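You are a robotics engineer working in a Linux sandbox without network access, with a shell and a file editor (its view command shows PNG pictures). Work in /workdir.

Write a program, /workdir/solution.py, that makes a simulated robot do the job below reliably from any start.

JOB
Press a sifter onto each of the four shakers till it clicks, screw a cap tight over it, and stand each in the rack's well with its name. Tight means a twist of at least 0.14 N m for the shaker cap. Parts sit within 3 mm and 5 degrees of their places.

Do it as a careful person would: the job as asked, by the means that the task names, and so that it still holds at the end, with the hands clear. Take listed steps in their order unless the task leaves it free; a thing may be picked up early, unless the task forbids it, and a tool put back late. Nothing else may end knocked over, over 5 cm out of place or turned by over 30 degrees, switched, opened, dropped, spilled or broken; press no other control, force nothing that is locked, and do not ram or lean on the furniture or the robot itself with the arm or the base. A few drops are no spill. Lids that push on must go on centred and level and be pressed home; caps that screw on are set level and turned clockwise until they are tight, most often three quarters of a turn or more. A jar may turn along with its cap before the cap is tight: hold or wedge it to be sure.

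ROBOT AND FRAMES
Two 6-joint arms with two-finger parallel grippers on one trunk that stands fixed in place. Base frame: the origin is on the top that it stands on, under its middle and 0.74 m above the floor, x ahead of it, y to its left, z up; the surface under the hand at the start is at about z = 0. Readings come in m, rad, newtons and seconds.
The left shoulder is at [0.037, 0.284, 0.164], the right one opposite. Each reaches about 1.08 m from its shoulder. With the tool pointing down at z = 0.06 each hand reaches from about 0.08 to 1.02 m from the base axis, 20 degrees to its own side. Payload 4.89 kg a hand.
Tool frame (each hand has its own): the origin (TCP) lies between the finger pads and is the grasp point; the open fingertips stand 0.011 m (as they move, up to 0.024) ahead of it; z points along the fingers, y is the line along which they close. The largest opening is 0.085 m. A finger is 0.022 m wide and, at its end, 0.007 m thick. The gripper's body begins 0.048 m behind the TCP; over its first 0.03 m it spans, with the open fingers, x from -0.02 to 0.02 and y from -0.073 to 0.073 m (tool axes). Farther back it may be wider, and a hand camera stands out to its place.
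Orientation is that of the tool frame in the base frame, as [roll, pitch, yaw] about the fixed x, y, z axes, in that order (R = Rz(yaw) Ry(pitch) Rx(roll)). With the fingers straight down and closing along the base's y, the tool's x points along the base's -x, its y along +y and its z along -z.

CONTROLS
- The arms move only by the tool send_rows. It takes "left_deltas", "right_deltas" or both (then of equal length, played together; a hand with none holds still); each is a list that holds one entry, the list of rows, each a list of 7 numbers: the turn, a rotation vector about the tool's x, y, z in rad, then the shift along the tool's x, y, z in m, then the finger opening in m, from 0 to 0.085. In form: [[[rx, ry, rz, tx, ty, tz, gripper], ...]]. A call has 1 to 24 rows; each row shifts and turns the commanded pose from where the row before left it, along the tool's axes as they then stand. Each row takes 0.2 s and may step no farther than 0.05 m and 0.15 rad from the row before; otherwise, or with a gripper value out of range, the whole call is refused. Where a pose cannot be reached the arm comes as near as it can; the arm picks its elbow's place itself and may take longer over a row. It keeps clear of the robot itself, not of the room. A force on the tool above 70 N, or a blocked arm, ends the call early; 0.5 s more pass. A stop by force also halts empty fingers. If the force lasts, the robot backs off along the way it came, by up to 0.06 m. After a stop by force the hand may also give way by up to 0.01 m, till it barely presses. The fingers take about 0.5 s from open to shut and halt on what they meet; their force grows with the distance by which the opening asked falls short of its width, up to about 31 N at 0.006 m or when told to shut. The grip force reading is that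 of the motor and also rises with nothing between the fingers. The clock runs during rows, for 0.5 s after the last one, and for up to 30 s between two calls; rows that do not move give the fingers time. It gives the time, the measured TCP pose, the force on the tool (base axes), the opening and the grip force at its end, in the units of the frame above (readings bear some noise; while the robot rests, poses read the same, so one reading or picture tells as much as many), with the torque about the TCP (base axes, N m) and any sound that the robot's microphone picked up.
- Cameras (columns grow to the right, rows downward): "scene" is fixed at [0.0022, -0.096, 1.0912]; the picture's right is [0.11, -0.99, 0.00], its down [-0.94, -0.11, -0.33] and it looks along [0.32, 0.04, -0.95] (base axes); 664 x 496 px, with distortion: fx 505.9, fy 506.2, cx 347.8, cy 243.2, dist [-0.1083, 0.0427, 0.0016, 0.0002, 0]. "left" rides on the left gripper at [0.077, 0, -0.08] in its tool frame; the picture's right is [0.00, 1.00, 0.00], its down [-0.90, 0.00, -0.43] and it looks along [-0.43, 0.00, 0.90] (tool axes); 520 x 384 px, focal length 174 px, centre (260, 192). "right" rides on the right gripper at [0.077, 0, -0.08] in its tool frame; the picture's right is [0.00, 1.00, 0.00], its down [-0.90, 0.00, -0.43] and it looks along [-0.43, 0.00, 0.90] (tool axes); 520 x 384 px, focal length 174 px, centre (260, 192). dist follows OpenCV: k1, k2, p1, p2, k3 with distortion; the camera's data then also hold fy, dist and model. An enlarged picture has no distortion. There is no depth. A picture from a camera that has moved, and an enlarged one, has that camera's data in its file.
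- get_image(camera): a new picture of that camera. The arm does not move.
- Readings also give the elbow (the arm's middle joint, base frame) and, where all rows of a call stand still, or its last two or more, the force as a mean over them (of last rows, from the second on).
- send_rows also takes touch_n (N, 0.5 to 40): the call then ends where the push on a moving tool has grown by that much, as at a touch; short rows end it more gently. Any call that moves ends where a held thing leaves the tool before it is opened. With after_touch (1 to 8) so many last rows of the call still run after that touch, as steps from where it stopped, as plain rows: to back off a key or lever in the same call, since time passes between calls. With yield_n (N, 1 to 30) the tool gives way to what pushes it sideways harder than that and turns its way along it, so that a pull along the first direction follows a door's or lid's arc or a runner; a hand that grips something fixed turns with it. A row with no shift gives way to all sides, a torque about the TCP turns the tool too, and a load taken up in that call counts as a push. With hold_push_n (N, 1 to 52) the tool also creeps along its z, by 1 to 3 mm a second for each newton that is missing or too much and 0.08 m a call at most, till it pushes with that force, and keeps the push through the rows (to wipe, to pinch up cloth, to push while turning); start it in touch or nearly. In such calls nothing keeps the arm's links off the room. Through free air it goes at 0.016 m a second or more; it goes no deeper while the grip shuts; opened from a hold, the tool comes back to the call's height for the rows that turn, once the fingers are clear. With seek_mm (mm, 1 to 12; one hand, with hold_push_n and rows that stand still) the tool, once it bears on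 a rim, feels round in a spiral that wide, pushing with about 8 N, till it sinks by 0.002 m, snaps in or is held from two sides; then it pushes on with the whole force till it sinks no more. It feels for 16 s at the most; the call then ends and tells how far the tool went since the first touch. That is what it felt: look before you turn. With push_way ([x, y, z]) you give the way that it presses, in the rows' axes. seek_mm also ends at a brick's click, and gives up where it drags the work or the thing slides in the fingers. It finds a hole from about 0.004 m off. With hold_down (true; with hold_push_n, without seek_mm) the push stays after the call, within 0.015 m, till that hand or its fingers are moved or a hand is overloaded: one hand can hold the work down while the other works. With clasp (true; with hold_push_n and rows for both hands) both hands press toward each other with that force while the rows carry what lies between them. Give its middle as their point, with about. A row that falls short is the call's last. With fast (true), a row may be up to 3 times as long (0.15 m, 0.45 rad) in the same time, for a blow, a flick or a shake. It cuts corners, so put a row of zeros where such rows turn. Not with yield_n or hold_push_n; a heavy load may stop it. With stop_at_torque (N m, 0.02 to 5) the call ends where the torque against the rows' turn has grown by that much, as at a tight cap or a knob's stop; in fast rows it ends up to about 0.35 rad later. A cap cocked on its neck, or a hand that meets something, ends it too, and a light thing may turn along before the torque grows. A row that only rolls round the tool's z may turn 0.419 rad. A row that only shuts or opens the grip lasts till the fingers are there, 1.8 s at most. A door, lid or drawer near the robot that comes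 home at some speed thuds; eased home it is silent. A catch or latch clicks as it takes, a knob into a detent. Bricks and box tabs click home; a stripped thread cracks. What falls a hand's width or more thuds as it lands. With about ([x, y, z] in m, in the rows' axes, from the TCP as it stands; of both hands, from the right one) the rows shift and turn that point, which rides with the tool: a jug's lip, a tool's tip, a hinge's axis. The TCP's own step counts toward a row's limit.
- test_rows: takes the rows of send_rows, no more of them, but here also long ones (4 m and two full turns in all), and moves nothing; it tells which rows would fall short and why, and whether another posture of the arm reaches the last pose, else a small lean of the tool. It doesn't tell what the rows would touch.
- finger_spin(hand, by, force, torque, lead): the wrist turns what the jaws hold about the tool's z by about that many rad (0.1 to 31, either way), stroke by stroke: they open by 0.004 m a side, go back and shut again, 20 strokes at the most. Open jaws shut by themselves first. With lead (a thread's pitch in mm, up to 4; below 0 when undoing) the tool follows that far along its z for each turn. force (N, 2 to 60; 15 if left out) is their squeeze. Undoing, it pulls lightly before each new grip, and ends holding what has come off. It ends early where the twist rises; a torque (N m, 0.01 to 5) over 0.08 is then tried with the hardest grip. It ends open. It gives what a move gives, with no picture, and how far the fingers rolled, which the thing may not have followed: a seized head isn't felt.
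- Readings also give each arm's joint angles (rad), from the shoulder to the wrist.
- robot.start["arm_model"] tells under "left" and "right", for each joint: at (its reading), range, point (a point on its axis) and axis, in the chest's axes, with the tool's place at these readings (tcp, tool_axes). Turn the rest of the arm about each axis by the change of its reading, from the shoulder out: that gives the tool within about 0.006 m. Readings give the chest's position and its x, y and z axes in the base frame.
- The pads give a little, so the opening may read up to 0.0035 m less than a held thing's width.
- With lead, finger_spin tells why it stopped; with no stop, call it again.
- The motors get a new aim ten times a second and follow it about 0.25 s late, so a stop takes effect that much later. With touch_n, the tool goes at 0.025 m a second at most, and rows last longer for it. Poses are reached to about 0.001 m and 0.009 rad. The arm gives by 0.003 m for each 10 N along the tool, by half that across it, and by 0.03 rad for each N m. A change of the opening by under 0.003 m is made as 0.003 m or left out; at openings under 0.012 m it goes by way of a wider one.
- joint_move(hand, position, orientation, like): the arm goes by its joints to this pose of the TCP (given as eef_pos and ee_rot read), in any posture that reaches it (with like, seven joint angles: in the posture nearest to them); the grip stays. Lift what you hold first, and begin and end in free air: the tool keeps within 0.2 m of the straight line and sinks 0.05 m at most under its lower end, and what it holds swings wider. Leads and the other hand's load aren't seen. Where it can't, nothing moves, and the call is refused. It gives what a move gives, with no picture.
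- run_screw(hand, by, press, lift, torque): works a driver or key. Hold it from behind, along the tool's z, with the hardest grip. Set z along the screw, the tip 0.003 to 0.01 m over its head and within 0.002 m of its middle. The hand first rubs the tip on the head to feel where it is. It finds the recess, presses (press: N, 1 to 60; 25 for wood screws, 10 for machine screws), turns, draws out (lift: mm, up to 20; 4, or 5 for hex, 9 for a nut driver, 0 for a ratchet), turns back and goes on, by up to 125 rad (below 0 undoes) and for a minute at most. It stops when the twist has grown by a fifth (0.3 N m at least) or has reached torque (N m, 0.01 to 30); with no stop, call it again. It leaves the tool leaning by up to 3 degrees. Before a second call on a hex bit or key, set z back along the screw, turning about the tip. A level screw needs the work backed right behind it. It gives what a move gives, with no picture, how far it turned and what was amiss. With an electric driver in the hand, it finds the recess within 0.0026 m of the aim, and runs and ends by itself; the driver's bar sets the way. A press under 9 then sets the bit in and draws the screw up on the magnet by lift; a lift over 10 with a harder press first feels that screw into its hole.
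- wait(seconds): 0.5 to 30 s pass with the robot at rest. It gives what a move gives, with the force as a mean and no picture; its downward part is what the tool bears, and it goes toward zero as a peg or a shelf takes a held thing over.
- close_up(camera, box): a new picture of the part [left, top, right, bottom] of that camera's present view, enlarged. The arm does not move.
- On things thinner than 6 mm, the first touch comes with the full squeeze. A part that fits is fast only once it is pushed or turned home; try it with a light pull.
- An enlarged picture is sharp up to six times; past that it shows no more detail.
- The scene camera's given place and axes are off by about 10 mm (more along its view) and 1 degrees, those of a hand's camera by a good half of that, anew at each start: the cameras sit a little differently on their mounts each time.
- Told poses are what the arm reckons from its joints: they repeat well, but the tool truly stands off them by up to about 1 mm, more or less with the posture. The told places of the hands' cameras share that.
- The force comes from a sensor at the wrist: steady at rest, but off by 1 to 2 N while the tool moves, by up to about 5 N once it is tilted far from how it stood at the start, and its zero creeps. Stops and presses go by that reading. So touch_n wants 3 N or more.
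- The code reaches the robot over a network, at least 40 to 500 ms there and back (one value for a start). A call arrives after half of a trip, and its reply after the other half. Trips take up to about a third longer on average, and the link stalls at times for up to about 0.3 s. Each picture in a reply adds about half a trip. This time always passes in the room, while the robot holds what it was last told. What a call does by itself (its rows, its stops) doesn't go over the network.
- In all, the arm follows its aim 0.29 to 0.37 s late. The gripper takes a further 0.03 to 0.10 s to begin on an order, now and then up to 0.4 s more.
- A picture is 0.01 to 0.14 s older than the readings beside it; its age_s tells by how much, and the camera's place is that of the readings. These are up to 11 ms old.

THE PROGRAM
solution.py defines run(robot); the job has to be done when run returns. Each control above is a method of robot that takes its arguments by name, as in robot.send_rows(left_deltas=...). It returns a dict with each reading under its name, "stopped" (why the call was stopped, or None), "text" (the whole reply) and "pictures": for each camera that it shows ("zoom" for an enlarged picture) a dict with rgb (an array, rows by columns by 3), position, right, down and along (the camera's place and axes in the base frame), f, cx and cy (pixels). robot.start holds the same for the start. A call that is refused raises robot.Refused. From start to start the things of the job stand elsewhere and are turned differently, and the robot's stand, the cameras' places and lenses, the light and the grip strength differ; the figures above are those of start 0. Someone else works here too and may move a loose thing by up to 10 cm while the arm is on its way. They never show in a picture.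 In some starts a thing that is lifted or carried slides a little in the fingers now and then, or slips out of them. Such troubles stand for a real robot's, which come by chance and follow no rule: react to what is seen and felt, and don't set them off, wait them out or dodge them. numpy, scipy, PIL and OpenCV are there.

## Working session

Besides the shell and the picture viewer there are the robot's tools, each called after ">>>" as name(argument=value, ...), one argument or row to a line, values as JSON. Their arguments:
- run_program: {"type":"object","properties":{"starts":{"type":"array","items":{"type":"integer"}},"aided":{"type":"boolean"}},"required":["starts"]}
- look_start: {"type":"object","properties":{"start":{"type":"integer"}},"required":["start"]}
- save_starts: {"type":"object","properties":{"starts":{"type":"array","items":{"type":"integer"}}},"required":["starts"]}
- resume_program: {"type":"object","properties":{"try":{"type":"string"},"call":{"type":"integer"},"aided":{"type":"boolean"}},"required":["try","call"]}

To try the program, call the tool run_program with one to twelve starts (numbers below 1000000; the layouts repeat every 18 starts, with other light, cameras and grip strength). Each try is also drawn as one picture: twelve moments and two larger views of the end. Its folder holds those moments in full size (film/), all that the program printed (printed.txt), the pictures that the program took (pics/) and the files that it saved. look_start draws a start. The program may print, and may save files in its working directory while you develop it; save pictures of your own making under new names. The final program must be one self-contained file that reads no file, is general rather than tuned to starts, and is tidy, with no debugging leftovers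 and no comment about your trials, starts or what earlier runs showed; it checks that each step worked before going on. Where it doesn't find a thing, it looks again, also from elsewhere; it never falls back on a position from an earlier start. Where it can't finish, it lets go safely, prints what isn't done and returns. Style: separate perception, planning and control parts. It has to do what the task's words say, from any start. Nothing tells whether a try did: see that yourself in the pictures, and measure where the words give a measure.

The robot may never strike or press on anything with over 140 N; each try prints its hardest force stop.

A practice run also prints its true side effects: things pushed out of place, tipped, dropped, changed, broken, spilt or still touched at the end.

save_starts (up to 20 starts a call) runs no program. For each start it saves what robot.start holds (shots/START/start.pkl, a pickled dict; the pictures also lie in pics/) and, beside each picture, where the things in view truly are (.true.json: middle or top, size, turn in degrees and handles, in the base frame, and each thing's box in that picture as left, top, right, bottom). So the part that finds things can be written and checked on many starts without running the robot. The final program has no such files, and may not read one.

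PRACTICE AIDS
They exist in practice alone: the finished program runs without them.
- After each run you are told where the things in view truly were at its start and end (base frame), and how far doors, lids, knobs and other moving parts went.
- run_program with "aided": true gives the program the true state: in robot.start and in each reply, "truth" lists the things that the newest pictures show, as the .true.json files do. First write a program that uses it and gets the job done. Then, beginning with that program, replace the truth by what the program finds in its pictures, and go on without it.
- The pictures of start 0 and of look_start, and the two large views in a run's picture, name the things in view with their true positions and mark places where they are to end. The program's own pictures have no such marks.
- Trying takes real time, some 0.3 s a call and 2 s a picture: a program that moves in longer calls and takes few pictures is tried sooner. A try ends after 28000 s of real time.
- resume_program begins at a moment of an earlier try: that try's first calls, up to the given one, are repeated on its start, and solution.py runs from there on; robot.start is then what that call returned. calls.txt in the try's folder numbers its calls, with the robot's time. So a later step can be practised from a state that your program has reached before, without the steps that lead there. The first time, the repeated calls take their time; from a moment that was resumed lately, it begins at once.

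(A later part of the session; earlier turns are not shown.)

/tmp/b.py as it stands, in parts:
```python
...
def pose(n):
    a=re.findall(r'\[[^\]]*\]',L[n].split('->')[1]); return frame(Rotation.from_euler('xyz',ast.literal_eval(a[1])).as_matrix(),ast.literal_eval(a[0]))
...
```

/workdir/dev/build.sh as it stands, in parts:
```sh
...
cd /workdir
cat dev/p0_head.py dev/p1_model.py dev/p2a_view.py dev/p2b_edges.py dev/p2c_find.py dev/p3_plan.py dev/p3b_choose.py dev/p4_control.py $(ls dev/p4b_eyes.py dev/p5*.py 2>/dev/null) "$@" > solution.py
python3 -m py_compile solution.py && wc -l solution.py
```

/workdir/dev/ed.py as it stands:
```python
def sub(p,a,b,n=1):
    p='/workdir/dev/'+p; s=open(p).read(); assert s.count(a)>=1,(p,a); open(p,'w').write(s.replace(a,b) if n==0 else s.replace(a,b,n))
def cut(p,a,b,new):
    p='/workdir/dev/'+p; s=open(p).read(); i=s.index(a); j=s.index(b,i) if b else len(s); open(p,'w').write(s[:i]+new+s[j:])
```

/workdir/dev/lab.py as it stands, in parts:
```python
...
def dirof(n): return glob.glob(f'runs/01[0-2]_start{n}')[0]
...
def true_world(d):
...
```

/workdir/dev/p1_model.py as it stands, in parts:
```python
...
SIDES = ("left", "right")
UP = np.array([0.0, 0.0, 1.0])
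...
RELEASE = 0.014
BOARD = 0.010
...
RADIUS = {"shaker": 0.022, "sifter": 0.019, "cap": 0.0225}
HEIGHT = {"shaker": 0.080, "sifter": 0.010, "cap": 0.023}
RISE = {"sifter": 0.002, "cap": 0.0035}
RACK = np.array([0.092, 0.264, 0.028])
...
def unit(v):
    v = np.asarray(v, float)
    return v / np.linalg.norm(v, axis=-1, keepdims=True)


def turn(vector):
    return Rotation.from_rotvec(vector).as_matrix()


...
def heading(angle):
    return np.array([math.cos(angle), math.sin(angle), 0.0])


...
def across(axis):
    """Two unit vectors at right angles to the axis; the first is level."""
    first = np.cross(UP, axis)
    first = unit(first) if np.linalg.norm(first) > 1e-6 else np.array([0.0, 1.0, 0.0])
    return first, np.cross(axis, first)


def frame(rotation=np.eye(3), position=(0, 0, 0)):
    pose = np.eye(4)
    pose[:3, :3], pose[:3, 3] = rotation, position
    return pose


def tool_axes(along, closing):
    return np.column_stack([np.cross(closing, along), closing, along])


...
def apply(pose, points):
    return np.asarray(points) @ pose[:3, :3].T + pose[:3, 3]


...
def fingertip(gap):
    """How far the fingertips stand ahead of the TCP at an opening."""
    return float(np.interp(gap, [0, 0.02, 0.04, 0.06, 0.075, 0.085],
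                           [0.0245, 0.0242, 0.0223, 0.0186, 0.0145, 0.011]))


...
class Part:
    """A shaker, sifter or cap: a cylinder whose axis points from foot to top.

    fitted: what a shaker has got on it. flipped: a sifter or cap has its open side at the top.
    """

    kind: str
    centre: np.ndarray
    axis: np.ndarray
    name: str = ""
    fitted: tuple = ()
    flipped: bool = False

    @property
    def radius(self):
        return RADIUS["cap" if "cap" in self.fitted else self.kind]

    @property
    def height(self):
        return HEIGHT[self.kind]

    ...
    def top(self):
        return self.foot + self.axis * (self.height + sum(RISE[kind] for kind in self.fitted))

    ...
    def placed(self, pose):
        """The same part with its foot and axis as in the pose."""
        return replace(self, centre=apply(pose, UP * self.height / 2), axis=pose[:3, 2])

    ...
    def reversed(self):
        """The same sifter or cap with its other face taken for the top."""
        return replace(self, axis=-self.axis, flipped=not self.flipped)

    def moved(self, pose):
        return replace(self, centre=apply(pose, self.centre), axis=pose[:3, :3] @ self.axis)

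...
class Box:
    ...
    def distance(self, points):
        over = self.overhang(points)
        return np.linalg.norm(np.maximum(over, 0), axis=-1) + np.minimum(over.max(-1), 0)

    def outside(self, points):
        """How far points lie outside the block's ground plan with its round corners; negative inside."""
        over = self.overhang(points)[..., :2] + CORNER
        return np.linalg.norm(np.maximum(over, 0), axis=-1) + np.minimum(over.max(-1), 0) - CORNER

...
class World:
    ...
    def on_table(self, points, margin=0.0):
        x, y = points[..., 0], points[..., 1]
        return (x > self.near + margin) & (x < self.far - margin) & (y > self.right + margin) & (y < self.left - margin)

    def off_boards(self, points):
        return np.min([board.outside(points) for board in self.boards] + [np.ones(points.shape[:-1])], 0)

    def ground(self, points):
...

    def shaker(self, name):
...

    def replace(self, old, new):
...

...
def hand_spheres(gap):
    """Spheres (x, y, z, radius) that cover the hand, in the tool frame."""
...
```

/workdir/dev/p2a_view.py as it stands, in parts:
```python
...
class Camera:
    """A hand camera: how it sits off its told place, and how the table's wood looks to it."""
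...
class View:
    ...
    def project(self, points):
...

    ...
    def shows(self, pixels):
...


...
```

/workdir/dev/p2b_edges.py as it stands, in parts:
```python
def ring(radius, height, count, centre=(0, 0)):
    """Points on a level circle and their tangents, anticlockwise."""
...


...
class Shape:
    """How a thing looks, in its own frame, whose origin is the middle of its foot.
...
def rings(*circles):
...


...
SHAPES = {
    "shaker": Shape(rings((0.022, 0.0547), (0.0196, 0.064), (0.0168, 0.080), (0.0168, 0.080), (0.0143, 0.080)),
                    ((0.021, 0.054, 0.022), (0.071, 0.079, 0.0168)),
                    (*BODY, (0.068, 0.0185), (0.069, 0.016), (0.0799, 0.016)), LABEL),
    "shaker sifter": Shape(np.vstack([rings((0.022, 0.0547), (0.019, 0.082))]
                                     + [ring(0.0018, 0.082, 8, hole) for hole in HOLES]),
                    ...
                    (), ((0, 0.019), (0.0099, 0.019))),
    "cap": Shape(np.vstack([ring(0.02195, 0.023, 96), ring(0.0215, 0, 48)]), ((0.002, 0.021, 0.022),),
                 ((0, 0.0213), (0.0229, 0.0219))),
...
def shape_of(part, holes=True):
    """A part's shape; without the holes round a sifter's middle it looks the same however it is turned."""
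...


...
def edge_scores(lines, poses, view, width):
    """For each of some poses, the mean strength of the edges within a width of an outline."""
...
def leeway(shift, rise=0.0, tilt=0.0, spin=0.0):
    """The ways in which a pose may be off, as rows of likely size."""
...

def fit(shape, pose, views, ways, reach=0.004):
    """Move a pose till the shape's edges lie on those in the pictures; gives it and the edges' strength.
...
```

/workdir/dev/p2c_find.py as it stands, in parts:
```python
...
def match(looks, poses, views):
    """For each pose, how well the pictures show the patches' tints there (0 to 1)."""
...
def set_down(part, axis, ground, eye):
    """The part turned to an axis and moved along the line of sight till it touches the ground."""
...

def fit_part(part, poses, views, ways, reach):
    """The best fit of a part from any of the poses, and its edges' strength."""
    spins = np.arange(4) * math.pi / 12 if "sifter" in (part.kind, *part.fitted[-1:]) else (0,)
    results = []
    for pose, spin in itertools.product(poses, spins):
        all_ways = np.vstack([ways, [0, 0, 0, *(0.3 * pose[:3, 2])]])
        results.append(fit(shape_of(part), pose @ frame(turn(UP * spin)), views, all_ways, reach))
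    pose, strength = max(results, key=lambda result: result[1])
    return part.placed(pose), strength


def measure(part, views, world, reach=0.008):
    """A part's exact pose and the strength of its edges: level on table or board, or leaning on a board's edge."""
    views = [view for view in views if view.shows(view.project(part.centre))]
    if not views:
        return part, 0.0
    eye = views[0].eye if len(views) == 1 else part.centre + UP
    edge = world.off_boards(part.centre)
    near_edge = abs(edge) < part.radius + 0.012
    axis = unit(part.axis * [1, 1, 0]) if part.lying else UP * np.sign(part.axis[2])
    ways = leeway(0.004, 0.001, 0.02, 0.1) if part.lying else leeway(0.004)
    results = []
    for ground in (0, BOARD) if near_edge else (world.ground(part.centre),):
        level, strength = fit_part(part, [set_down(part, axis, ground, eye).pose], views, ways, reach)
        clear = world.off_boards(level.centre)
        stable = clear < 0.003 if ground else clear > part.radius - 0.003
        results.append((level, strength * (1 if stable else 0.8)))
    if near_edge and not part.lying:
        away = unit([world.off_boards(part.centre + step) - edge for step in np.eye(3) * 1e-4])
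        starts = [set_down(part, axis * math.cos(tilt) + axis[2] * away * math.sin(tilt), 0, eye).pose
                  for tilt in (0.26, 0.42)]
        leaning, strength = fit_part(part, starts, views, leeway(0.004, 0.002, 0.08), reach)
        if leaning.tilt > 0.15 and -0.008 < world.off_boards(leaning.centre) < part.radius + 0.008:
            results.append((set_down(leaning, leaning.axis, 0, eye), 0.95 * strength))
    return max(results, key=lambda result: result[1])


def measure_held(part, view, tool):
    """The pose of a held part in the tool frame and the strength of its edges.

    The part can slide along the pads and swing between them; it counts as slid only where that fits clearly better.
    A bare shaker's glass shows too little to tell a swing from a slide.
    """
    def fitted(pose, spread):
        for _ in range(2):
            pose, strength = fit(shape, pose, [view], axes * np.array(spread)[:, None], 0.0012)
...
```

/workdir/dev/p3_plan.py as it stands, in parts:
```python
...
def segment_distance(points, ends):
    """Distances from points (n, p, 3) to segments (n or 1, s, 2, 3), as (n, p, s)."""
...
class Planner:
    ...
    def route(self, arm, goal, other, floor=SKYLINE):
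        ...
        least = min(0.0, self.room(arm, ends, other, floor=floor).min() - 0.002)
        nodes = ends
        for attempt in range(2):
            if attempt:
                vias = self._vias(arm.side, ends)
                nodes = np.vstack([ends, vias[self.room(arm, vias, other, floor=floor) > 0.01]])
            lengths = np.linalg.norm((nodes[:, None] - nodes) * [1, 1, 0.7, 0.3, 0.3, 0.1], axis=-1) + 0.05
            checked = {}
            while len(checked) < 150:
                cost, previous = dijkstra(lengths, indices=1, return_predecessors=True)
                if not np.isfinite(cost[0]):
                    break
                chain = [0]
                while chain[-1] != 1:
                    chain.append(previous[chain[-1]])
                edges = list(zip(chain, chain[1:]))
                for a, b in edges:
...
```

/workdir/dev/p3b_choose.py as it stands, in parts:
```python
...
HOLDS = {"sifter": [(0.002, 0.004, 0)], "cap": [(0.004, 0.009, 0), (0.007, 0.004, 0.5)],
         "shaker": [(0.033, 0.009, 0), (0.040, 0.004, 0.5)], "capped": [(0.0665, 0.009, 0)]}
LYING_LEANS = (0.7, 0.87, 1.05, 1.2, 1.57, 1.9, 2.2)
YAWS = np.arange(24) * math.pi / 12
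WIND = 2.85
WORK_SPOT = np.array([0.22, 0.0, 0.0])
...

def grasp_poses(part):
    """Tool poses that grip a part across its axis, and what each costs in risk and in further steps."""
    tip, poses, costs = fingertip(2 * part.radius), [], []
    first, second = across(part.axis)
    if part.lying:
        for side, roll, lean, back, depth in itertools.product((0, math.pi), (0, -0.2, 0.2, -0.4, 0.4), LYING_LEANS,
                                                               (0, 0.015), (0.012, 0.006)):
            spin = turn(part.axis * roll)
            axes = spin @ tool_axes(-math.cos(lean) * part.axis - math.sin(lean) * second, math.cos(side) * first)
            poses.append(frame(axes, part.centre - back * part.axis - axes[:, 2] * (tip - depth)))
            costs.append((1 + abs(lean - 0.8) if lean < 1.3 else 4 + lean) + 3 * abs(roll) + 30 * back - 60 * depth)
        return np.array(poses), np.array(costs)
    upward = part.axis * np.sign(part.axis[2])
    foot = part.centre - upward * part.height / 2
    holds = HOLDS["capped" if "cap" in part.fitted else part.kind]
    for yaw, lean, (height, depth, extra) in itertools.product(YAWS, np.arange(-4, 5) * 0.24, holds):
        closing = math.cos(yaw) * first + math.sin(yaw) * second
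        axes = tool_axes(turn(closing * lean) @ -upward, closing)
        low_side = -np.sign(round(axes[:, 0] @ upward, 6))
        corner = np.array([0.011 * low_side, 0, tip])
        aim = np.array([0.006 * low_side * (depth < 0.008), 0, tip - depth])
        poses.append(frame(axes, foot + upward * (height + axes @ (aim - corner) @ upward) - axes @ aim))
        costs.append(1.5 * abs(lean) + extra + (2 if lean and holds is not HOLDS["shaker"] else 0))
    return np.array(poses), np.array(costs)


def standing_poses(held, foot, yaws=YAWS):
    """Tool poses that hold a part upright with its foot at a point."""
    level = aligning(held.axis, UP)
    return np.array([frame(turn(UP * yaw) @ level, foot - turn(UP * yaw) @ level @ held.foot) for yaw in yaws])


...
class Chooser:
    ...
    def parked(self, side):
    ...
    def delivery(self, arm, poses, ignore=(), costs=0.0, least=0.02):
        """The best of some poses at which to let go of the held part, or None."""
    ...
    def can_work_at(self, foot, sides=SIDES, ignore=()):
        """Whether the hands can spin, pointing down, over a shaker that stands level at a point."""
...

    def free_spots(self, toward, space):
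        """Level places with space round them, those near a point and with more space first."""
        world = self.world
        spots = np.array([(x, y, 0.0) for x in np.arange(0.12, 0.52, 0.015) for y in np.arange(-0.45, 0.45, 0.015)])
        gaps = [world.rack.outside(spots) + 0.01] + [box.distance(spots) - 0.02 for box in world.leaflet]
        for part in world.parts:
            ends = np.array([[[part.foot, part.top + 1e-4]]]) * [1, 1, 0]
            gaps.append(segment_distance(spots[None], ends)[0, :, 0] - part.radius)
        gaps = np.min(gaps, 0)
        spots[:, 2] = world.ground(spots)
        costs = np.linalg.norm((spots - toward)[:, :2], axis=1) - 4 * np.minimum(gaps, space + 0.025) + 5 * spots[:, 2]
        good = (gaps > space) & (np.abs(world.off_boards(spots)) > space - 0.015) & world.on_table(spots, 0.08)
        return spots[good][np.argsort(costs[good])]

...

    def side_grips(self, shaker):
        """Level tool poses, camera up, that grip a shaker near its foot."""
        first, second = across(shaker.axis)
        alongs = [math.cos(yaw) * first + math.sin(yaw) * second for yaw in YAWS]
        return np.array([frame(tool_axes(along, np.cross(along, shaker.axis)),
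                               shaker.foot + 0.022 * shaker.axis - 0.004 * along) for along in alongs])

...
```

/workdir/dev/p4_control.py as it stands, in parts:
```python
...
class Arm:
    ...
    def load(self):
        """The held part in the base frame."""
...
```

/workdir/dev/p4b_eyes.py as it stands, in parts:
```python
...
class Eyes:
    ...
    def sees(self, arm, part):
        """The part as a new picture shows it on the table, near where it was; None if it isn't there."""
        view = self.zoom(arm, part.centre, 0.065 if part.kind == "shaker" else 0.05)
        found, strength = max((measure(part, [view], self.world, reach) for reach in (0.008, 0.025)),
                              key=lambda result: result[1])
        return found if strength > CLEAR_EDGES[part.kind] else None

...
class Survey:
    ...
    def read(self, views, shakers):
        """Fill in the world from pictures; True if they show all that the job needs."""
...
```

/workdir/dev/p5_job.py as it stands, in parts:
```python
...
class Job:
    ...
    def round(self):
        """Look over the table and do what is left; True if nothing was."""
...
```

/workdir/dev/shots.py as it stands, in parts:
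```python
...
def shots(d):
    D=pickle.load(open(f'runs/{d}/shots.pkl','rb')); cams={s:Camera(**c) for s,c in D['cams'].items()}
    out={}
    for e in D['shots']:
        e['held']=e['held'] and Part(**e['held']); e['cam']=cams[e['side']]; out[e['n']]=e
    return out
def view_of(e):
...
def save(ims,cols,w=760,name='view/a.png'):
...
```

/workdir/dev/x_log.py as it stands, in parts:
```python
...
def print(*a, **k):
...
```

```bash
cd /workdir && cat > /tmp/e.py <<'E'
exec(open('/workdir/dev/ed.py').read())
sub('p3_plan.py','while len(checked) < 150:','while len(checked) < 700:')
cut('p3b_choose.py','def grasp_poses(part):','def standing_poses','''def lying_grasps(shaker):
    """Tool poses that grip a lying shaker, with their costs; those that can't stand it up afterwards cost more."""
    tip, poses, costs = fingertip(2 * shaker.radius), [], []
    first, second = across(shaker.axis)
    hand = hand_spheres(2 * shaker.radius + RELEASE)
    for side, roll, lean, back, depth in itertools.product((1, -1), (0, -0.2, 0.2, -0.4, 0.4), LYING_LEANS,
                                                           (0, 0.015), (0.012, 0.006)):
        axes = turn(shaker.axis * roll) @ tool_axes(-math.cos(lean) * shaker.axis - math.sin(lean) * second, side * first)
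        poses.append(frame(axes, shaker.centre - back * shaker.axis - axes[:, 2] * (tip - depth)))
        over_foot = (apply(poses[-1], hand[:, :3]) - shaker.foot) @ shaker.axis - hand[:, 3]
        stands = lean < 1.3 and np.min(over_foot - 0.008 * (hand[:, 3] > 0.01)) > 0
        costs.append((1 if stands else DETOUR + 1) + abs(lean - 0.8) + 3 * abs(roll) + 30 * back - 60 * depth)
    return np.array(poses), np.array(costs)


def grasp_poses(part):
    """Tool poses that grip a part across its axis, and what each costs in risk and in further steps."""
    if part.lying and part.kind == "shaker":
        return lying_grasps(part)
    tip, poses, costs = fingertip(2 * part.radius), [], []
    first, second = across(part.axis)
    holds = HOLDS["capped" if "cap" in part.fitted else part.kind]
    for yaw, lean, (height, depth, extra) in itertools.product(YAWS, np.arange(-4, 5) * 0.24, holds):
        closing = math.cos(yaw) * first + math.sin(yaw) * second
        axes = tool_axes(turn(closing * lean) @ -part.axis, closing)
        low_side = -np.sign(round(axes[:, 0] @ part.axis, 6))
        corner = np.array([0.011 * low_side, 0, tip])
        aim = np.array([0.006 * low_side * (depth < 0.008), 0, tip - depth])
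        poses.append(frame(axes, part.foot + part.axis * (height + axes @ (aim - corner) @ part.axis) - axes @ aim))
        costs.append(1.5 * abs(lean) + extra + (2 if lean and holds is not HOLDS["shaker"] else 0))
    return np.array(poses), np.array(costs)


''')
sub('p3b_choose.py','YAWS = np.arange(24)','DETOUR = 5.0\nYAWS = np.arange(24)')
cut('p3b_choose.py','    def free_spots(self','    def side_grips','''    def free_spots(self, space):
        """Level places, well apart, with space round them; those near the work spot and with more space first."""
        world = self.world
        spots = np.array([(x, y, 0.0) for x in np.arange(0.12, 0.52, 0.015) for y in np.arange(-0.45, 0.45, 0.015)])
        gaps = [world.rack.outside(spots) + 0.01] + [box.distance(spots) - 0.02 for box in world.leaflet]
        for part in world.parts:
            ends = np.array([[[part.foot, part.top + 1e-4]]]) * [1, 1, 0]
            gaps.append(segment_distance(spots[None], ends)[0, :, 0] - part.radius)
        gaps = np.min(gaps, 0)
        spots[:, 2] = world.ground(spots)
        costs = np.linalg.norm((spots - WORK_SPOT)[:, :2], axis=1) - 4 * np.minimum(gaps, space + 0.025) + 5 * spots[:, 2]
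        good = (gaps > space) & (np.abs(world.off_boards(spots)) > space - 0.015) & world.on_table(spots, 0.08)
        spots = spots[good][np.argsort(costs[good])]
        while len(spots):
            yield spots[0]
            spots = spots[np.linalg.norm(spots - spots[0], axis=1) > 0.025]

    def placings(self, arm, posed, spaces, sides):
        """Ways to set the held part down, in one of some poses, where the given hands can work on it."""
        for space in spaces:
            spots = (spot for spot in self.free_spots(space) if self.can_work_at(spot, sides))
            for spot in itertools.islice(spots, 20):
                if plan := self.delivery(arm, posed(arm.held, spot)):
                    yield plan

    def put_down(self, arm):
        """Where to stand the held part, or None. One that can't be stood up is laid down so that the next grasp can."""
        options = []
        if arm.held.axis[2] < -0.3:
            options += [self.placings(arm, standing_poses, (0.05, 0.04), sides)
                        for sides in ([SIDES] * (arm.held.kind == "shaker") + [[arm.side]])]
        if abs(arm.held.axis[0]) > 0.5:
            options += [filter(functools.partial(self.stands_next, arm), self.placings(arm, lying_poses, (0.07,), SIDES)),
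                        self.placings(arm, lying_poses, (0.07, 0.055), [arm.side])]
        return next(itertools.chain(*options), None)

    def stands_next(self, arm, plan):
        grasp = self.grasp(arm.held.moved(plan.pose), [self.parked(side) for side in SIDES])
        return grasp is not None and grasp.cost < DETOUR

''')
sub('p2c_find.py','''    axis = unit(part.axis * [1, 1, 0]) if part.lying else UP * np.sign(part.axis[2])
''','''    axes = [way * unit(part.axis * [1, 1, 0]) for way in (1, -1)] if part.lying else [UP]
''')
sub('p2c_find.py','''    for ground in (0, BOARD) if near_edge else (world.ground(part.centre),):
''','''    for axis, ground in itertools.product(axes, (0, BOARD) if near_edge else (world.ground(part.centre),)):
''')
sub('p2c_find.py','''set_down(part, axis * math.cos(tilt) + axis[2] * away * math.sin(tilt), 0, eye)''','''set_down(part, UP * math.cos(tilt) + away * math.sin(tilt), 0, eye)''')
E
python3 /tmp/e.py; grep -n "look" runs/018_start3/log.txt | cut -c1-200 | head -30; cat dev/x_flip.py | tail -32
```

```text
36:  [217 t402] look cap
37:  [219 t408] look cap
38:  [221 t410] look cap
39:  [224 t418] look cap
40:  [226 t421] look cap
41:  [228 t427] look cap
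42:  [231 t434] look sifter
43:  [233 t439] look sifter
44:  [235 t441] look sifter
45:  [238 t450] look sifter
46:  [240 t453] look sifter
47:  [242 t458] look sifter
48:  [245 t467] look cap
49:  [249 t476] look cap
50:  [251 t477] look cap
51:  [254 t485] look cap
52:  [256 t490] look cap
53:  [258 t496] look cap
54:  [261 t502] look sifter
55:  [263 t508] look sifter
56:  [265 t510] look sifter
57:  [268 t518] look sifter
58:  [270 t522] look sifter
59:  [272 t527] look sifter
    job = Job(robot); H, M, W, C, E = job.handling, job.mover, job.world, job.chooser, job.eyes
    CLEAR_EDGES.update(shaker=0.0)
    try:
        for arm in M.arms.values(): arm.retreat = np.maximum(arm.pose[:3, 3], [-9, -9, .35])
        job.clear_hands(); job.survey.run(list(job.shakers.values()))
        done = []
        for kind in ("cap", "sifter"):
            arm = H.fetch([p for p in W.of_kind(kind) if p not in done])
            arm = H.turn_over(arm); _say("turned", arm.side)
            E.check_held(arm)
            done.append(H.put_down(arm)); E.zoom(arm, done[-1].centre, 0.05); _say("flipped at", done[-1].centre)
        plain = grasp_poses
        def leaning(part):
            poses, costs = plain(part)
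            return poses, costs + 20 * (np.abs(poses[:, 2, 2]) > 0.62)
        for kind in ("cap", "sifter"):
            grasp_poses = leaning
            arm = H.pick([p for p in W.of_kind(kind) if p not in done and p.tilt < .1])
            grasp_poses = plain
            spot = next(s for s in C.free_spots(np.array([.36, -.25, 0]), .05) if C.delivery(arm.stance, lying_poses(arm.held, s)))
            plan = C.delivery(arm.stance, lying_poses(arm.held, spot))
            C.put_down = lambda stance: plan
            done.append(H.put_down(arm)); E.zoom(arm, done[-1].centre, 0.05); _say("lying at", done[-1].centre, done[-1].axis)
        job.clear_hands(); job.survey.run(list(job.shakers.values()))
        for part in done:
            for arm in M.arms.values():
                for yaws in (YAWS[:8], YAWS[8:16], YAWS[16:]):
                    if job.survey.reach(arm, C.viewpoint(arm.stance, part.centre, 0.13, yaws)): E.zoom(arm, part.centre, 0.05); _say("look", part.kind)
    except Exception:
        print(traceback.format_exc())
    finally:
        pickle.dump(dict(shots=DEV["shots"], cams={s: vars(c) for s, c in job.eyes.cameras.items()}), open("shots.pkl", "wb"))
```

```bash
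cd /workdir && cat > /tmp/a.py <<'E'
exec(open('dev/shots.py').read())
S=shots('018_start3')
ims=[view_of(S[n]).rgb.astype(np.uint8) for n in (217,224,228,231,238,242,245,249,254,261,265,270)]
save(ims,4,400)
print([(t['name'],t['centre'],t['tilt']) for n in (217,231,245,261) for t in S[n]['truth'] if t['tilt']>60])
E
python3 /tmp/a.py
```

```text
[]
```

View /workdir/view/a.png

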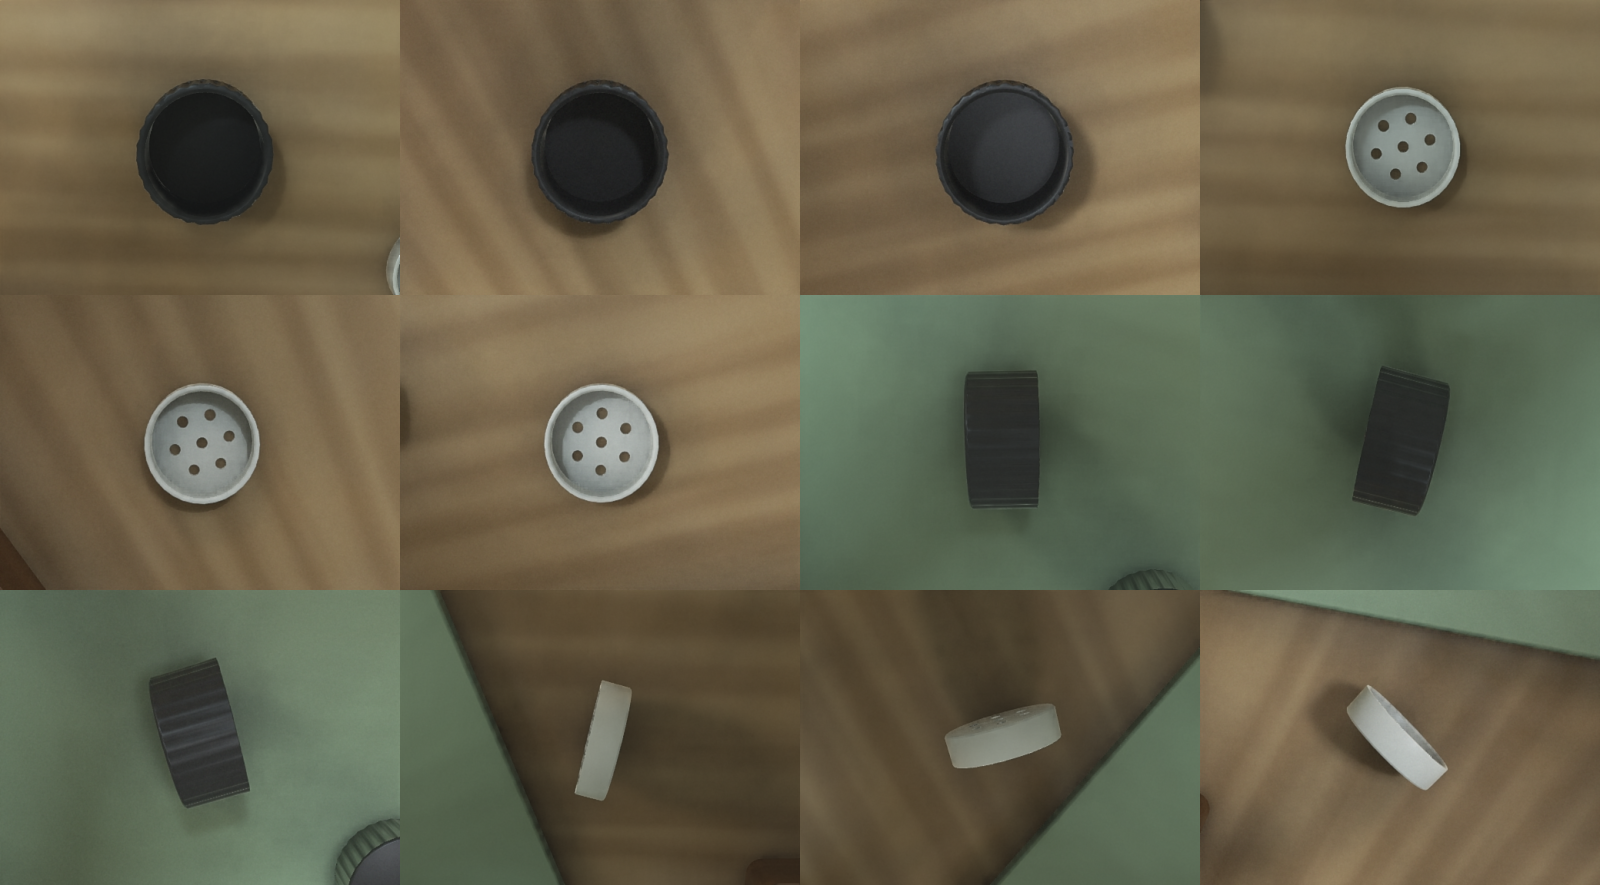

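```bash
cd /workdir && cat > dev/t_sees.py <<'E'
# cache of close looks at discs: (run, n, kind, centre, tilt, shot)
exec(open('dev/shots.py').read())
import re,ast
out=[]
for f in sorted(glob.glob('runs/01[7-9]*/log.txt')+glob.glob('runs/02*/log.txt')):
    d=f.split('/')[1]
    if not os.path.exists(f'runs/{d}/shots.pkl'): continue
    S=shots(d); k=collections.Counter() if 0 else {}
    for l in open(f):
        m=re.match(r'\s+\[(\d+) t\d+\] sees (cap|sifter) s[\d.]+ (\[[^\]]*\]).*tilt ([\d.]+)/',l)
        if m and k.get(m[2],0)<5 and float(m[4])<3:
            k[m[2]]=k.get(m[2],0)+1; e=S[int(m[1])]; out.append((d,int(m[1]),m[2],np.array(ast.literal_eval(m[3]))/1000,False,{**e,'cam':vars(e['cam']),'held':None}))
S=shots('018_start3')
for ns,kind,c in (((85,217,219,221,224,226,228),'cap',(.180,-.075,.0115)),((119,231,233,235,238,240,242),'sifter',(.225,.015,.005))):
    for n in ns:
        n=min(S,key=lambda k:abs(k-n)); e=S[n]; out.append(('018_start3',n,kind,np.array(c),True,{**e,'cam':vars(e['cam']),'held':None}))
pickle.dump(out,open('dev/sees.pkl','wb')); print(len(out))
E
python3 dev/t_sees.py; cat > /tmp/a.py <<'E'
exec(open('dev/shots.py').read())
D=pickle.load(open('dev/sees.pkl','rb')); R={}
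for d,n,kind,c,fl,e in D:
    e['cam']=Camera(**e['cam']); v=view_of(e); p=Part(kind,c,UP)
    if fl:
        sh=Shape(ring(RADIUS[kind]-.0005*(kind=='cap'),HEIGHT[kind],96)); pose,s=fit(sh,p.pose,[v],leeway(.004),.008); p=p.placed(pose)
    radii=np.arange(.0140,.0225,.0005)
    R.setdefault((kind,fl),[]).append([edge_scores(ring(r,HEIGHT[kind],96),p.pose[None],v,.0005)[0] for r in radii])
np.set_printoptions(linewidth=200,precision=2,suppress=True)
print(radii*1000)
for k,a in R.items():
    a=np.array(a); print(k,len(a)); print(a.min(0)); print(np.median(a,0)); print(a.max(0))
E
python3 /tmp/a.py
```

```text
131
[14.  14.5 15.  15.5 16.  16.5 17.  17.5 18.  18.5 19.  19.5 20.  20.5 21.  21.5 22. ]
('sifter', False) 59
[0.01 0.01 0.01 0.01 0.02 0.02 0.02 0.02 0.06 0.38 0.56 0.39 0.14 0.11 0.1  0.1  0.08]
[0.03 0.03 0.03 0.03 0.03 0.03 0.03 0.04 0.16 0.5  0.62 0.51 0.21 0.17 0.16 0.16 0.13]
[0.05 0.06 0.06 0.05 0.05 0.06 0.06 0.08 0.3  0.59 0.67 0.59 0.28 0.28 0.27 0.28 0.22]
('cap', False) 58
[0.04 0.04 0.04 0.04 0.04 0.04 0.04 0.04 0.04 0.04 0.04 0.04 0.04 0.05 0.17 0.35 0.53]
[0.06 0.06 0.06 0.06 0.06 0.06 0.06 0.06 0.05 0.06 0.06 0.07 0.08 0.11 0.25 0.43 0.6 ]
[0.11 0.11 0.11 0.11 0.12 0.11 0.11 0.12 0.12 0.1  0.11 0.11 0.13 0.22 0.37 0.53 0.66]
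('cap', True) 7
[0.05 0.05 0.07 0.08 0.07 0.09 0.09 0.1  0.16 0.23 0.28 0.23 0.22 0.29 0.22 0.28 0.46]
[0.09 0.09 0.15 0.16 0.14 0.13 0.14 0.14 0.17 0.26 0.29 0.36 0.35 0.47 0.38 0.35 0.51]
[0.1  0.16 0.2  0.19 0.15 0.15 0.15 0.17 0.21 0.28 0.37 0.4  0.38 0.53 0.4  0.39 0.57]
('sifter', True) 7
[0.13 0.13 0.12 0.15 0.15 0.19 0.42 0.47 0.27 0.32 0.65 0.55 0.13 0.08 0.08 0.08 0.08]
[0.16 0.14 0.14 0.17 0.19 0.23 0.47 0.48 0.29 0.39 0.67 0.59 0.16 0.12 0.11 0.11 0.11]
[0.23 0.21 0.2  0.19 0.22 0.28 0.52 0.5  0.3  0.43 0.69 0.63 0.21 0.16 0.18 0.15 0.15]
```

```bash
cd /workdir && cat > /tmp/e.py <<'E'
exec(open('/workdir/dev/ed.py').read())
# model
sub('p1_model.py','''    """A shaker, sifter or cap: a cylinder whose axis points from foot to top.

    fitted: what a shaker has got on it. flipped: a sifter or cap has its open side at the top.
    """''','''    """A shaker, sifter or cap: a cylinder whose axis points from foot to top.

    fitted: what a shaker has got on it. A sifter's or cap's top is whichever face is up or toward the hand.
    """''')
sub('p1_model.py','    flipped: bool = False\n','')
sub('p1_model.py','''        """The same sifter or cap with its other face taken for the top."""
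        return replace(self, axis=-self.axis, flipped=not self.flipped)''','''        return replace(self, axis=-self.axis)''')
sub('p1_model.py','RISE = {','BORE = {"sifter": 0.01725, "cap": 0.0192}\nRISE = {')
# edges
sub('p2b_edges.py','''    "cap": Shape(''','''    "sifter wall": Shape(rings((0.019, 0), (0.019, 0.010)), ((0.001, 0.009, 0.019),), ((0, 0.019), (0.0099, 0.019))),
    "cap": Shape(''')
# find
cut('p2c_find.py','def fit_part(','def measure_held','''def fit_part(part, views, ways, reach):
    """The best fit of a part near where it is, and its edges' strength. A sifter's holes show only when it is upright."""
    tries = [(shape_of(part), 0, 1.0)]
    if "sifter" in (part.kind, *part.fitted[-1:]):
        tries = [(shape_of(part), spin, 1.0) for spin in np.arange(4) * math.pi / 12]
    if part.kind == "sifter":
        tries = [(SHAPES["sifter wall"], 0, 0.85)] + tries * (not part.lying)
    ways, results = np.vstack([ways, [0, 0, 0, *(0.3 * part.axis)]]), []
    for shape, spin, trust in tries:
        pose, strength = fit(shape, part.pose @ frame(turn(UP * spin)), views, ways, reach)
        results.append((part.placed(pose), trust * strength))
    return max(results, key=lambda result: result[1])


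def resting_axes(part, near):
    """The ways in which a part may rest, and how far each is trusted. From near, a disc on its edge can be told."""
    flat = [(way * unit(part.axis * [1, 1, 0]), 1.0) for way in (1, -1)] if part.lying else [(UP, 1.0)]
    if part.kind == "shaker" or not near:
        return flat
    return [(UP, 1.0)] + [(heading(yaw), 0.85) for yaw in np.arange(8) * math.pi / 8]


def measure(part, views, world, reach=0.008):
    """A part's exact pose and the strength of its edges: level on table or board, or leaning on a board's edge."""
    views = [view for view in views if view.shows(view.project(part.centre))]
    if not views:
        return part, 0.0
    eye = views[0].eye if len(views) == 1 else part.centre + UP
    edge = world.off_boards(part.centre)
    near_edge = abs(edge) < part.radius + 0.012
    grounds = (0, BOARD) if near_edge else (world.ground(part.centre),)
    results = []
    for (axis, trust), ground in itertools.product(resting_axes(part, eye[2] < 0.4), grounds):
        ways = leeway(0.004) if axis[2] else leeway(0.004, 0.001, 0.02, 0.15)
        level, strength = fit_part(set_down(part, axis, ground, eye), views, ways, reach)
        clear = world.off_boards(level.centre)
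        stable = clear < 0.003 if ground else clear > part.radius - 0.003
        results.append((level, trust * strength * (1 if stable else 0.8)))
    if near_edge and (part.kind != "shaker" or not part.lying):
        away = unit([world.off_boards(part.centre + step) - edge for step in np.eye(3) * 1e-4])
        for tilt in (0.26, 0.42):
            start = set_down(part, UP * math.cos(tilt) + away * math.sin(tilt), 0, eye)
            leaning, strength = fit_part(start, views, leeway(0.004, 0.002, 0.08), reach)
            if leaning.tilt > 0.15 and -0.008 < world.off_boards(leaning.centre) < part.radius + 0.008:
                results.append((set_down(leaning, leaning.axis, 0, eye), 0.95 * strength))
    return max(results, key=lambda result: result[1])


def shows_inside(part, view):
    """Whether a sifter or cap has its open side toward the eye: then the inner edge of its wall shows."""
    wall, within = (edge_scores(ring(BORE[part.kind] - inset, part.height, 96), part.pose[None], view, 0.0005)[0]
                    for inset in (0, 0.004))
    return wall - within > 0.1


''')
E
python3 /tmp/e.py; cat > /tmp/a.py <<'E'
exec(open('dev/shots.py').read())
import re,ast
from multiprocessing import Pool
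def job(d):
    S=shots(d); out=[]
    for l in open(f'runs/{d}/log.txt'):
        m=re.match(r'\s+\[(\d+) t\d+\] held (cap|sifter) s[\d.]+ at (\[[^\]]*\]).*lean (\[[^\]]*\])',l)
        if m:
            e=S[int(m[1])]; v=view_of(e); a=np.radians(ast.literal_eval(m[4])); p=Part(m[2],np.array(ast.literal_eval(m[3]))/1000,np.array([*a,-math.sqrt(1-a@a)])).moved(e['tool'])
            w,i=(edge_scores(ring(BORE[p.kind]-x,p.height,96),p.pose[None],v,.0005)[0] for x in (0,.004)); out.append((m[2],round(w-i,3),round(w,2),d,m[1]))
    return out
with Pool(2) as P: R=sum(P.map(job,[f.split('/')[1] for f in sorted(glob.glob('runs/01[7-8]*/shots.pkl'))]),[])
for k in ('cap','sifter'):
    r=sorted([x for x in R if x[0]==k],key=lambda x:-x[1]); print(k,len(r),np.median([x[1] for x in r])); print([(float(x[1]),float(x[2]),x[3][2:],x[4]) for x in r[:8]])
E
python3 /tmp/a.py; grep -n "held" runs/018_start3/log.txt | cut -c1-150
```

```text
6:  [61 t117] held cap s0.59 at [0.1, -0.1, 13.9] moved [0.0, -0.1, -0.1] lean [0.5, 0.0] err [-0.1, -0.7, -0.4] tilt 15.8/17
7:  [63 t124] held cap s0.68 at [-0.1, -0.1, 13.9] moved [-0.2, -0.0, -0.1] lean [0.6, 0.1] err [-0.5, -0.4, -0.0] tilt 89.5/90
10:  [76 t144] held cap s0.60 at [2.1, 0.0, 12.4] moved [1.3, 0.0, -2.1] lean [-2.9, 0.1] err [-0.7, -2.6, 0.1] tilt 89.4/90
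11:  [79 t154] held cap s0.59 at [1.3, 0.3, 12.4] moved [-0.7, 0.3, -0.0] lean [-3.0, 0.1] err [-0.2, -0.6, 2.2] tilt 0.0/176
16:  [95 t181] held sifter s0.37 at [-1.0, 0.3, 19.5] moved [-0.7, 0.3, -0.0] lean [0.3, -0.0] 
17:  [97 t185] held sifter s0.38 at [-1.3, 0.1, 19.4] moved [-0.4, -0.2, -0.0] lean [0.4, -0.0] 
20:  [110 t204] held sifter s0.57 at [-0.2, -0.1, 19.6] moved [-0.1, -0.1, 0.0] lean [-0.2, -0.0] 
21:  [113 t214] held sifter s0.48 at [-0.4, -0.1, 19.6] moved [-0.2, 0.1, 0.0] lean [-0.2, -0.0] 
26:  [132 t256] held cap s0.70 at [-4.9, 0.4, 16.4] moved [0.6, 0.4, 0.0] lean [46.7, 0.0] 
31:  [150 t299] held sifter s0.54 at [-9.6, -0.4, 20.3] moved [-0.3, -0.4, 0.0] lean [47.1, -0.0] multiprocessing.pool.RemoteTraceback: 
"""
Traceback (most recent call last):
  File "/tmp/a.py", line 5, in job
    S=shots(d); out=[]
  File "<string>", line 7, in shots
TypeError: Part.__init__() got an unexpected keyword argument 'flipped'
"""

The above exception was the direct cause of the following exception:

Traceback (most recent call last):
  File "/tmp/a.py", line 12, in <module>
    with Pool(2) as P: R=sum(P.map(job,[f.split('/')[1] for f in sorted(glob.glob('runs/01[7-8]*/shots.pkl'))]),[])
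                             ~~~~~^^^^^^^^^^^^^^^^^^^^^^^^^^^^^^^^^^^^^^^^^^^^^^^^^^^^^^^^^^^^^^^^^^^^^^^^^^^^^
TypeError: Part.__init__() got an unexpected keyword argument 'flipped'
```

```bash
cd /workdir && sed -i "s/Part(\*\*e\['held'\])/Part(**{k:x for k,x in e['held'].items() if k!='flipped'})/" dev/shots.py && python3 /tmp/a.py 2>&1 | tail -5
```

```text
cap 150 0.004
[(0.168, 0.27, '8_start3', '79'), (0.103, 0.19, '8_start3', '76'), (0.08, 0.15, '8_start4', '392'), (0.079, 0.2, '8_start2', '498'), (0.064, 0.14, '8_start2', '102'), (0.062, 0.13, '8_start10', '255'), (0.052, 0.16, '8_start2', '496'), (0.05, 0.11, '8_start4', '122')]
sifter 159 0.003
[(0.306, 0.42, '8_start3', '113'), (0.276, 0.4, '8_start3', '110'), (0.065, 0.18, '8_start11', '432'), (0.056, 0.09, '8_start9', '406'), (0.054, 0.11, '7_start8', '426'), (0.049, 0.14, '8_start10', '334'), (0.043, 0.11, '8_start2', '464'), (0.043, 0.12, '8_start9', '268')]
```

```bash
cd /workdir && cat > /tmp/e.py <<'E'
exec(open('/workdir/dev/ed.py').read())
sub('p1_model.py','''    fitted: what a shaker has got on it. A sifter's or cap's top is whichever face is up or toward the hand.
''','''    fitted: what a shaker has got on it. flipped: a sifter or cap has its open side at the top.
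''')
sub('p1_model.py','    fitted: tuple = ()\n','    fitted: tuple = ()\n    flipped: bool = False\n')
sub('p1_model.py','''        return replace(self, axis=-self.axis)''','''        """The same sifter or cap with its other face taken for the top."""
        return replace(self, axis=-self.axis, flipped=not self.flipped)''')
sub('p2c_find.py','''def resting_axes(part, near):
    """The ways in which a part may rest, and how far each is trusted. From near, a disc on its edge can be told."""
    flat = [(way * unit(part.axis * [1, 1, 0]), 1.0) for way in (1, -1)] if part.lying else [(UP, 1.0)]
    if part.kind == "shaker" or not near:
        return flat
    return [(UP, 1.0)] + [(heading(yaw), 0.85) for yaw in np.arange(8) * math.pi / 8]
''','''def resting_axes(part, close):
    """The ways in which a part may rest, and how far each is trusted. Only a close look tells a disc on its edge."""
    if close and part.kind != "shaker":
        return [(UP, 1.0)] + [(heading(yaw), 0.85) for yaw in np.arange(8) * math.pi / 8]
    return [(way * unit(part.axis * [1, 1, 0]), 1.0) for way in (1, -1)] if part.lying else [(UP, 1.0)]
''')
sub('p2c_find.py','def measure(part, views, world, reach=0.008):','def measure(part, views, world, reach, close=False):')
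sub('p2c_find.py','resting_axes(part, eye[2] < 0.4)','resting_axes(part, close)')
sub('p2c_find.py','''def measure_held(''','''def inspect(part, view, world):
    """A part as one close picture shows it on the table, and the strength of its edges."""
    found, strength = max((measure(part, [view], world, reach, close=True) for reach in (0.008, 0.025)),
                          key=lambda result: result[1])
    return replace(found, flipped=part.kind != "shaker" and not found.lying and shows_inside(found, view)), strength


def measure_held(''')
sub('p4b_eyes.py','''        found, strength = max((measure(part, [view], self.world, reach) for reach in (0.008, 0.025)),
                              key=lambda result: result[1])
''','''        found, strength = inspect(part, view, self.world)
''')
E
python3 /tmp/e.py; cat > dev/t_disc.py <<'E'
exec(open('dev/shots.py').read())
import re,ast
from multiprocessing import Pool
def world_of(d):
    n=int(d.split('start')[1])%18; return true_world(dirof(n if n in (1,6) else n+18))
def job(d):
    S=shots(d); out=[]; W=world_of(d); J=[]; seen=[]
    for l in open(f'runs/{d}/log.txt'):
        m=re.match(r'\s+\[(\d+) t\d+\] sees (cap|sifter) s([\d.]+) (\[[^\]]*\]).*tilt ([\d.]+)/',l)
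        if m:
            c=np.array(ast.literal_eval(m[4]))/1000
            if all(np.linalg.norm(c-o)>.01 for o in seen): J.append((int(m[1]),m[2],c,'n')); seen.append(c)
    if d=='018_start3':
        for ns,kind,c,t in (((85,217,219,221,224,226,228),'cap',(.180,-.075,.0115),'F'),((119,231,233,235,238,240,242),'sifter',(.225,.015,.005),'F'),((138,245,249,251,254,256,258),'cap',(.345,-.27,.0325),'L'),((156,261,263,265,268,270,272),'sifter',(.255,-.15,.019),'L')):
            J+=[(min(S,key=lambda k:abs(k-n)),kind,np.array(c),t) for n in ns]
    for n,kind,c,t in J:
        v=view_of(S[n]); t0=time.time(); p,s=inspect(Part(kind,c*[1,1,0]+[.002,-.002,c[2] if t!='L' else c[2]-.011],UP),v,W)
        w,i=(edge_scores(ring(BORE[p.kind]-x,p.height,96),p.pose[None],v,.0005)[0] for x in (0,.004))
        out.append((t,kind,d[2:],n,round(s,2),round(float(w-i),2),round(math.degrees(p.tilt)),((p.centre-c)*1000).round(1).tolist(),p.axis[:2].round(2).tolist(),round(time.time()-t0,1)))
    return out
with Pool(2) as P: R=sum(P.map(job,[f.split('/')[1] for f in sorted(glob.glob('runs/01[7-8]*/shots.pkl'))]),[])
for r in R:
    if r[0]!='n' or r[5]>.04 or r[6]>50 or np.abs(r[7]).max()>1.5: print(*r)
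print(len(R),np.mean([r[-1] for r in R]),min(r[4] for r in R if r[0]=='n'))
E
python3 dev/t_disc.py 2>&1 | tail -50
```

```text
F cap 8_start3 85 0.56 0.25 0 [1.0, 0.4, 0.0] [0.0, 0.0] 0.4
F cap 8_start3 217 0.48 0.32 0 [0.7, 0.9, 0.0] [0.0, 0.0] 0.3
F cap 8_start3 219 0.51 0.14 0 [1.2, 1.5, 0.0] [0.0, 0.0] 0.3
F cap 8_start3 221 0.51 0.11 0 [1.1, 1.5, 0.0] [0.0, 0.0] 0.3
F cap 8_start3 224 0.49 0.19 0 [0.5, 0.0, 0.0] [0.0, 0.0] 0.3
F cap 8_start3 226 0.47 0.19 0 [0.8, 0.2, 0.0] [0.0, 0.0] 0.3
F cap 8_start3 228 0.49 0.17 0 [0.5, 0.7, 0.0] [0.0, 0.0] 0.5
F sifter 8_start3 119 0.59 0.3 0 [-0.3, -0.0, 0.0] [0.0, 0.0] 0.5
F sifter 8_start3 231 0.62 0.36 0 [-0.4, -0.1, 0.0] [0.0, 0.0] 0.5
F sifter 8_start3 233 0.61 0.35 0 [-0.5, 0.2, 0.0] [0.0, 0.0] 0.4
F sifter 8_start3 235 0.6 0.33 0 [-0.7, 0.3, 0.0] [0.0, 0.0] 0.4
F sifter 8_start3 238 0.59 0.34 0 [-0.3, -0.4, 0.0] [0.0, 0.0] 0.5
F sifter 8_start3 240 0.6 0.3 0 [-0.6, -0.1, 0.0] [0.0, 0.0] 0.5
F sifter 8_start3 242 0.61 0.3 0 [-0.5, -0.4, 0.0] [0.0, 0.0] 0.5
L cap 8_start3 138 0.4 0.02 90 [-0.7, -0.3, 0.4] [-0.48, 0.88] 0.4
L cap 8_start3 245 0.48 0.08 90 [-0.8, 0.4, -0.1] [-0.52, 0.86] 0.3
L cap 8_start3 249 0.48 0.01 90 [-0.5, 0.7, -0.1] [-0.52, 0.86] 0.4
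L cap 8_start3 251 0.53 0.37 89 [-0.6, 0.4, 0.1] [-0.52, 0.85] 0.4
L cap 8_start3 254 0.52 0.05 90 [-1.1, 0.1, -0.1] [-0.51, 0.86] 0.4
L cap 8_start3 256 0.46 0.07 90 [-0.6, -0.0, 0.1] [-0.51, 0.86] 0.4
L cap 8_start3 258 0.49 0.03 89 [-0.9, -0.0, -0.0] [-0.52, 0.86] 0.4
L sifter 8_start3 156 0.33 0.03 89 [1.0, 0.8, 0.2] [0.28, 0.96] 0.5
L sifter 8_start3 261 0.46 0.11 90 [1.3, 0.3, 0.1] [0.25, 0.97] 0.6
L sifter 8_start3 263 0.39 0.12 90 [1.0, 0.9, 0.0] [0.26, 0.97] 0.4
L sifter 8_start3 265 0.39 0.13 90 [0.8, 0.6, 0.0] [0.25, 0.97] 0.4
L sifter 8_start3 268 0.46 0.19 90 [0.9, -0.1, 0.1] [0.25, 0.97] 0.4
L sifter 8_start3 270 0.45 0.17 90 [0.8, -0.1, 0.1] [0.25, 0.97] 0.4
L sifter 8_start3 272 0.47 0.06 90 [0.8, 0.0, 0.1] [0.25, 0.97] 0.5
158 0.6177215189873418 0.5
```

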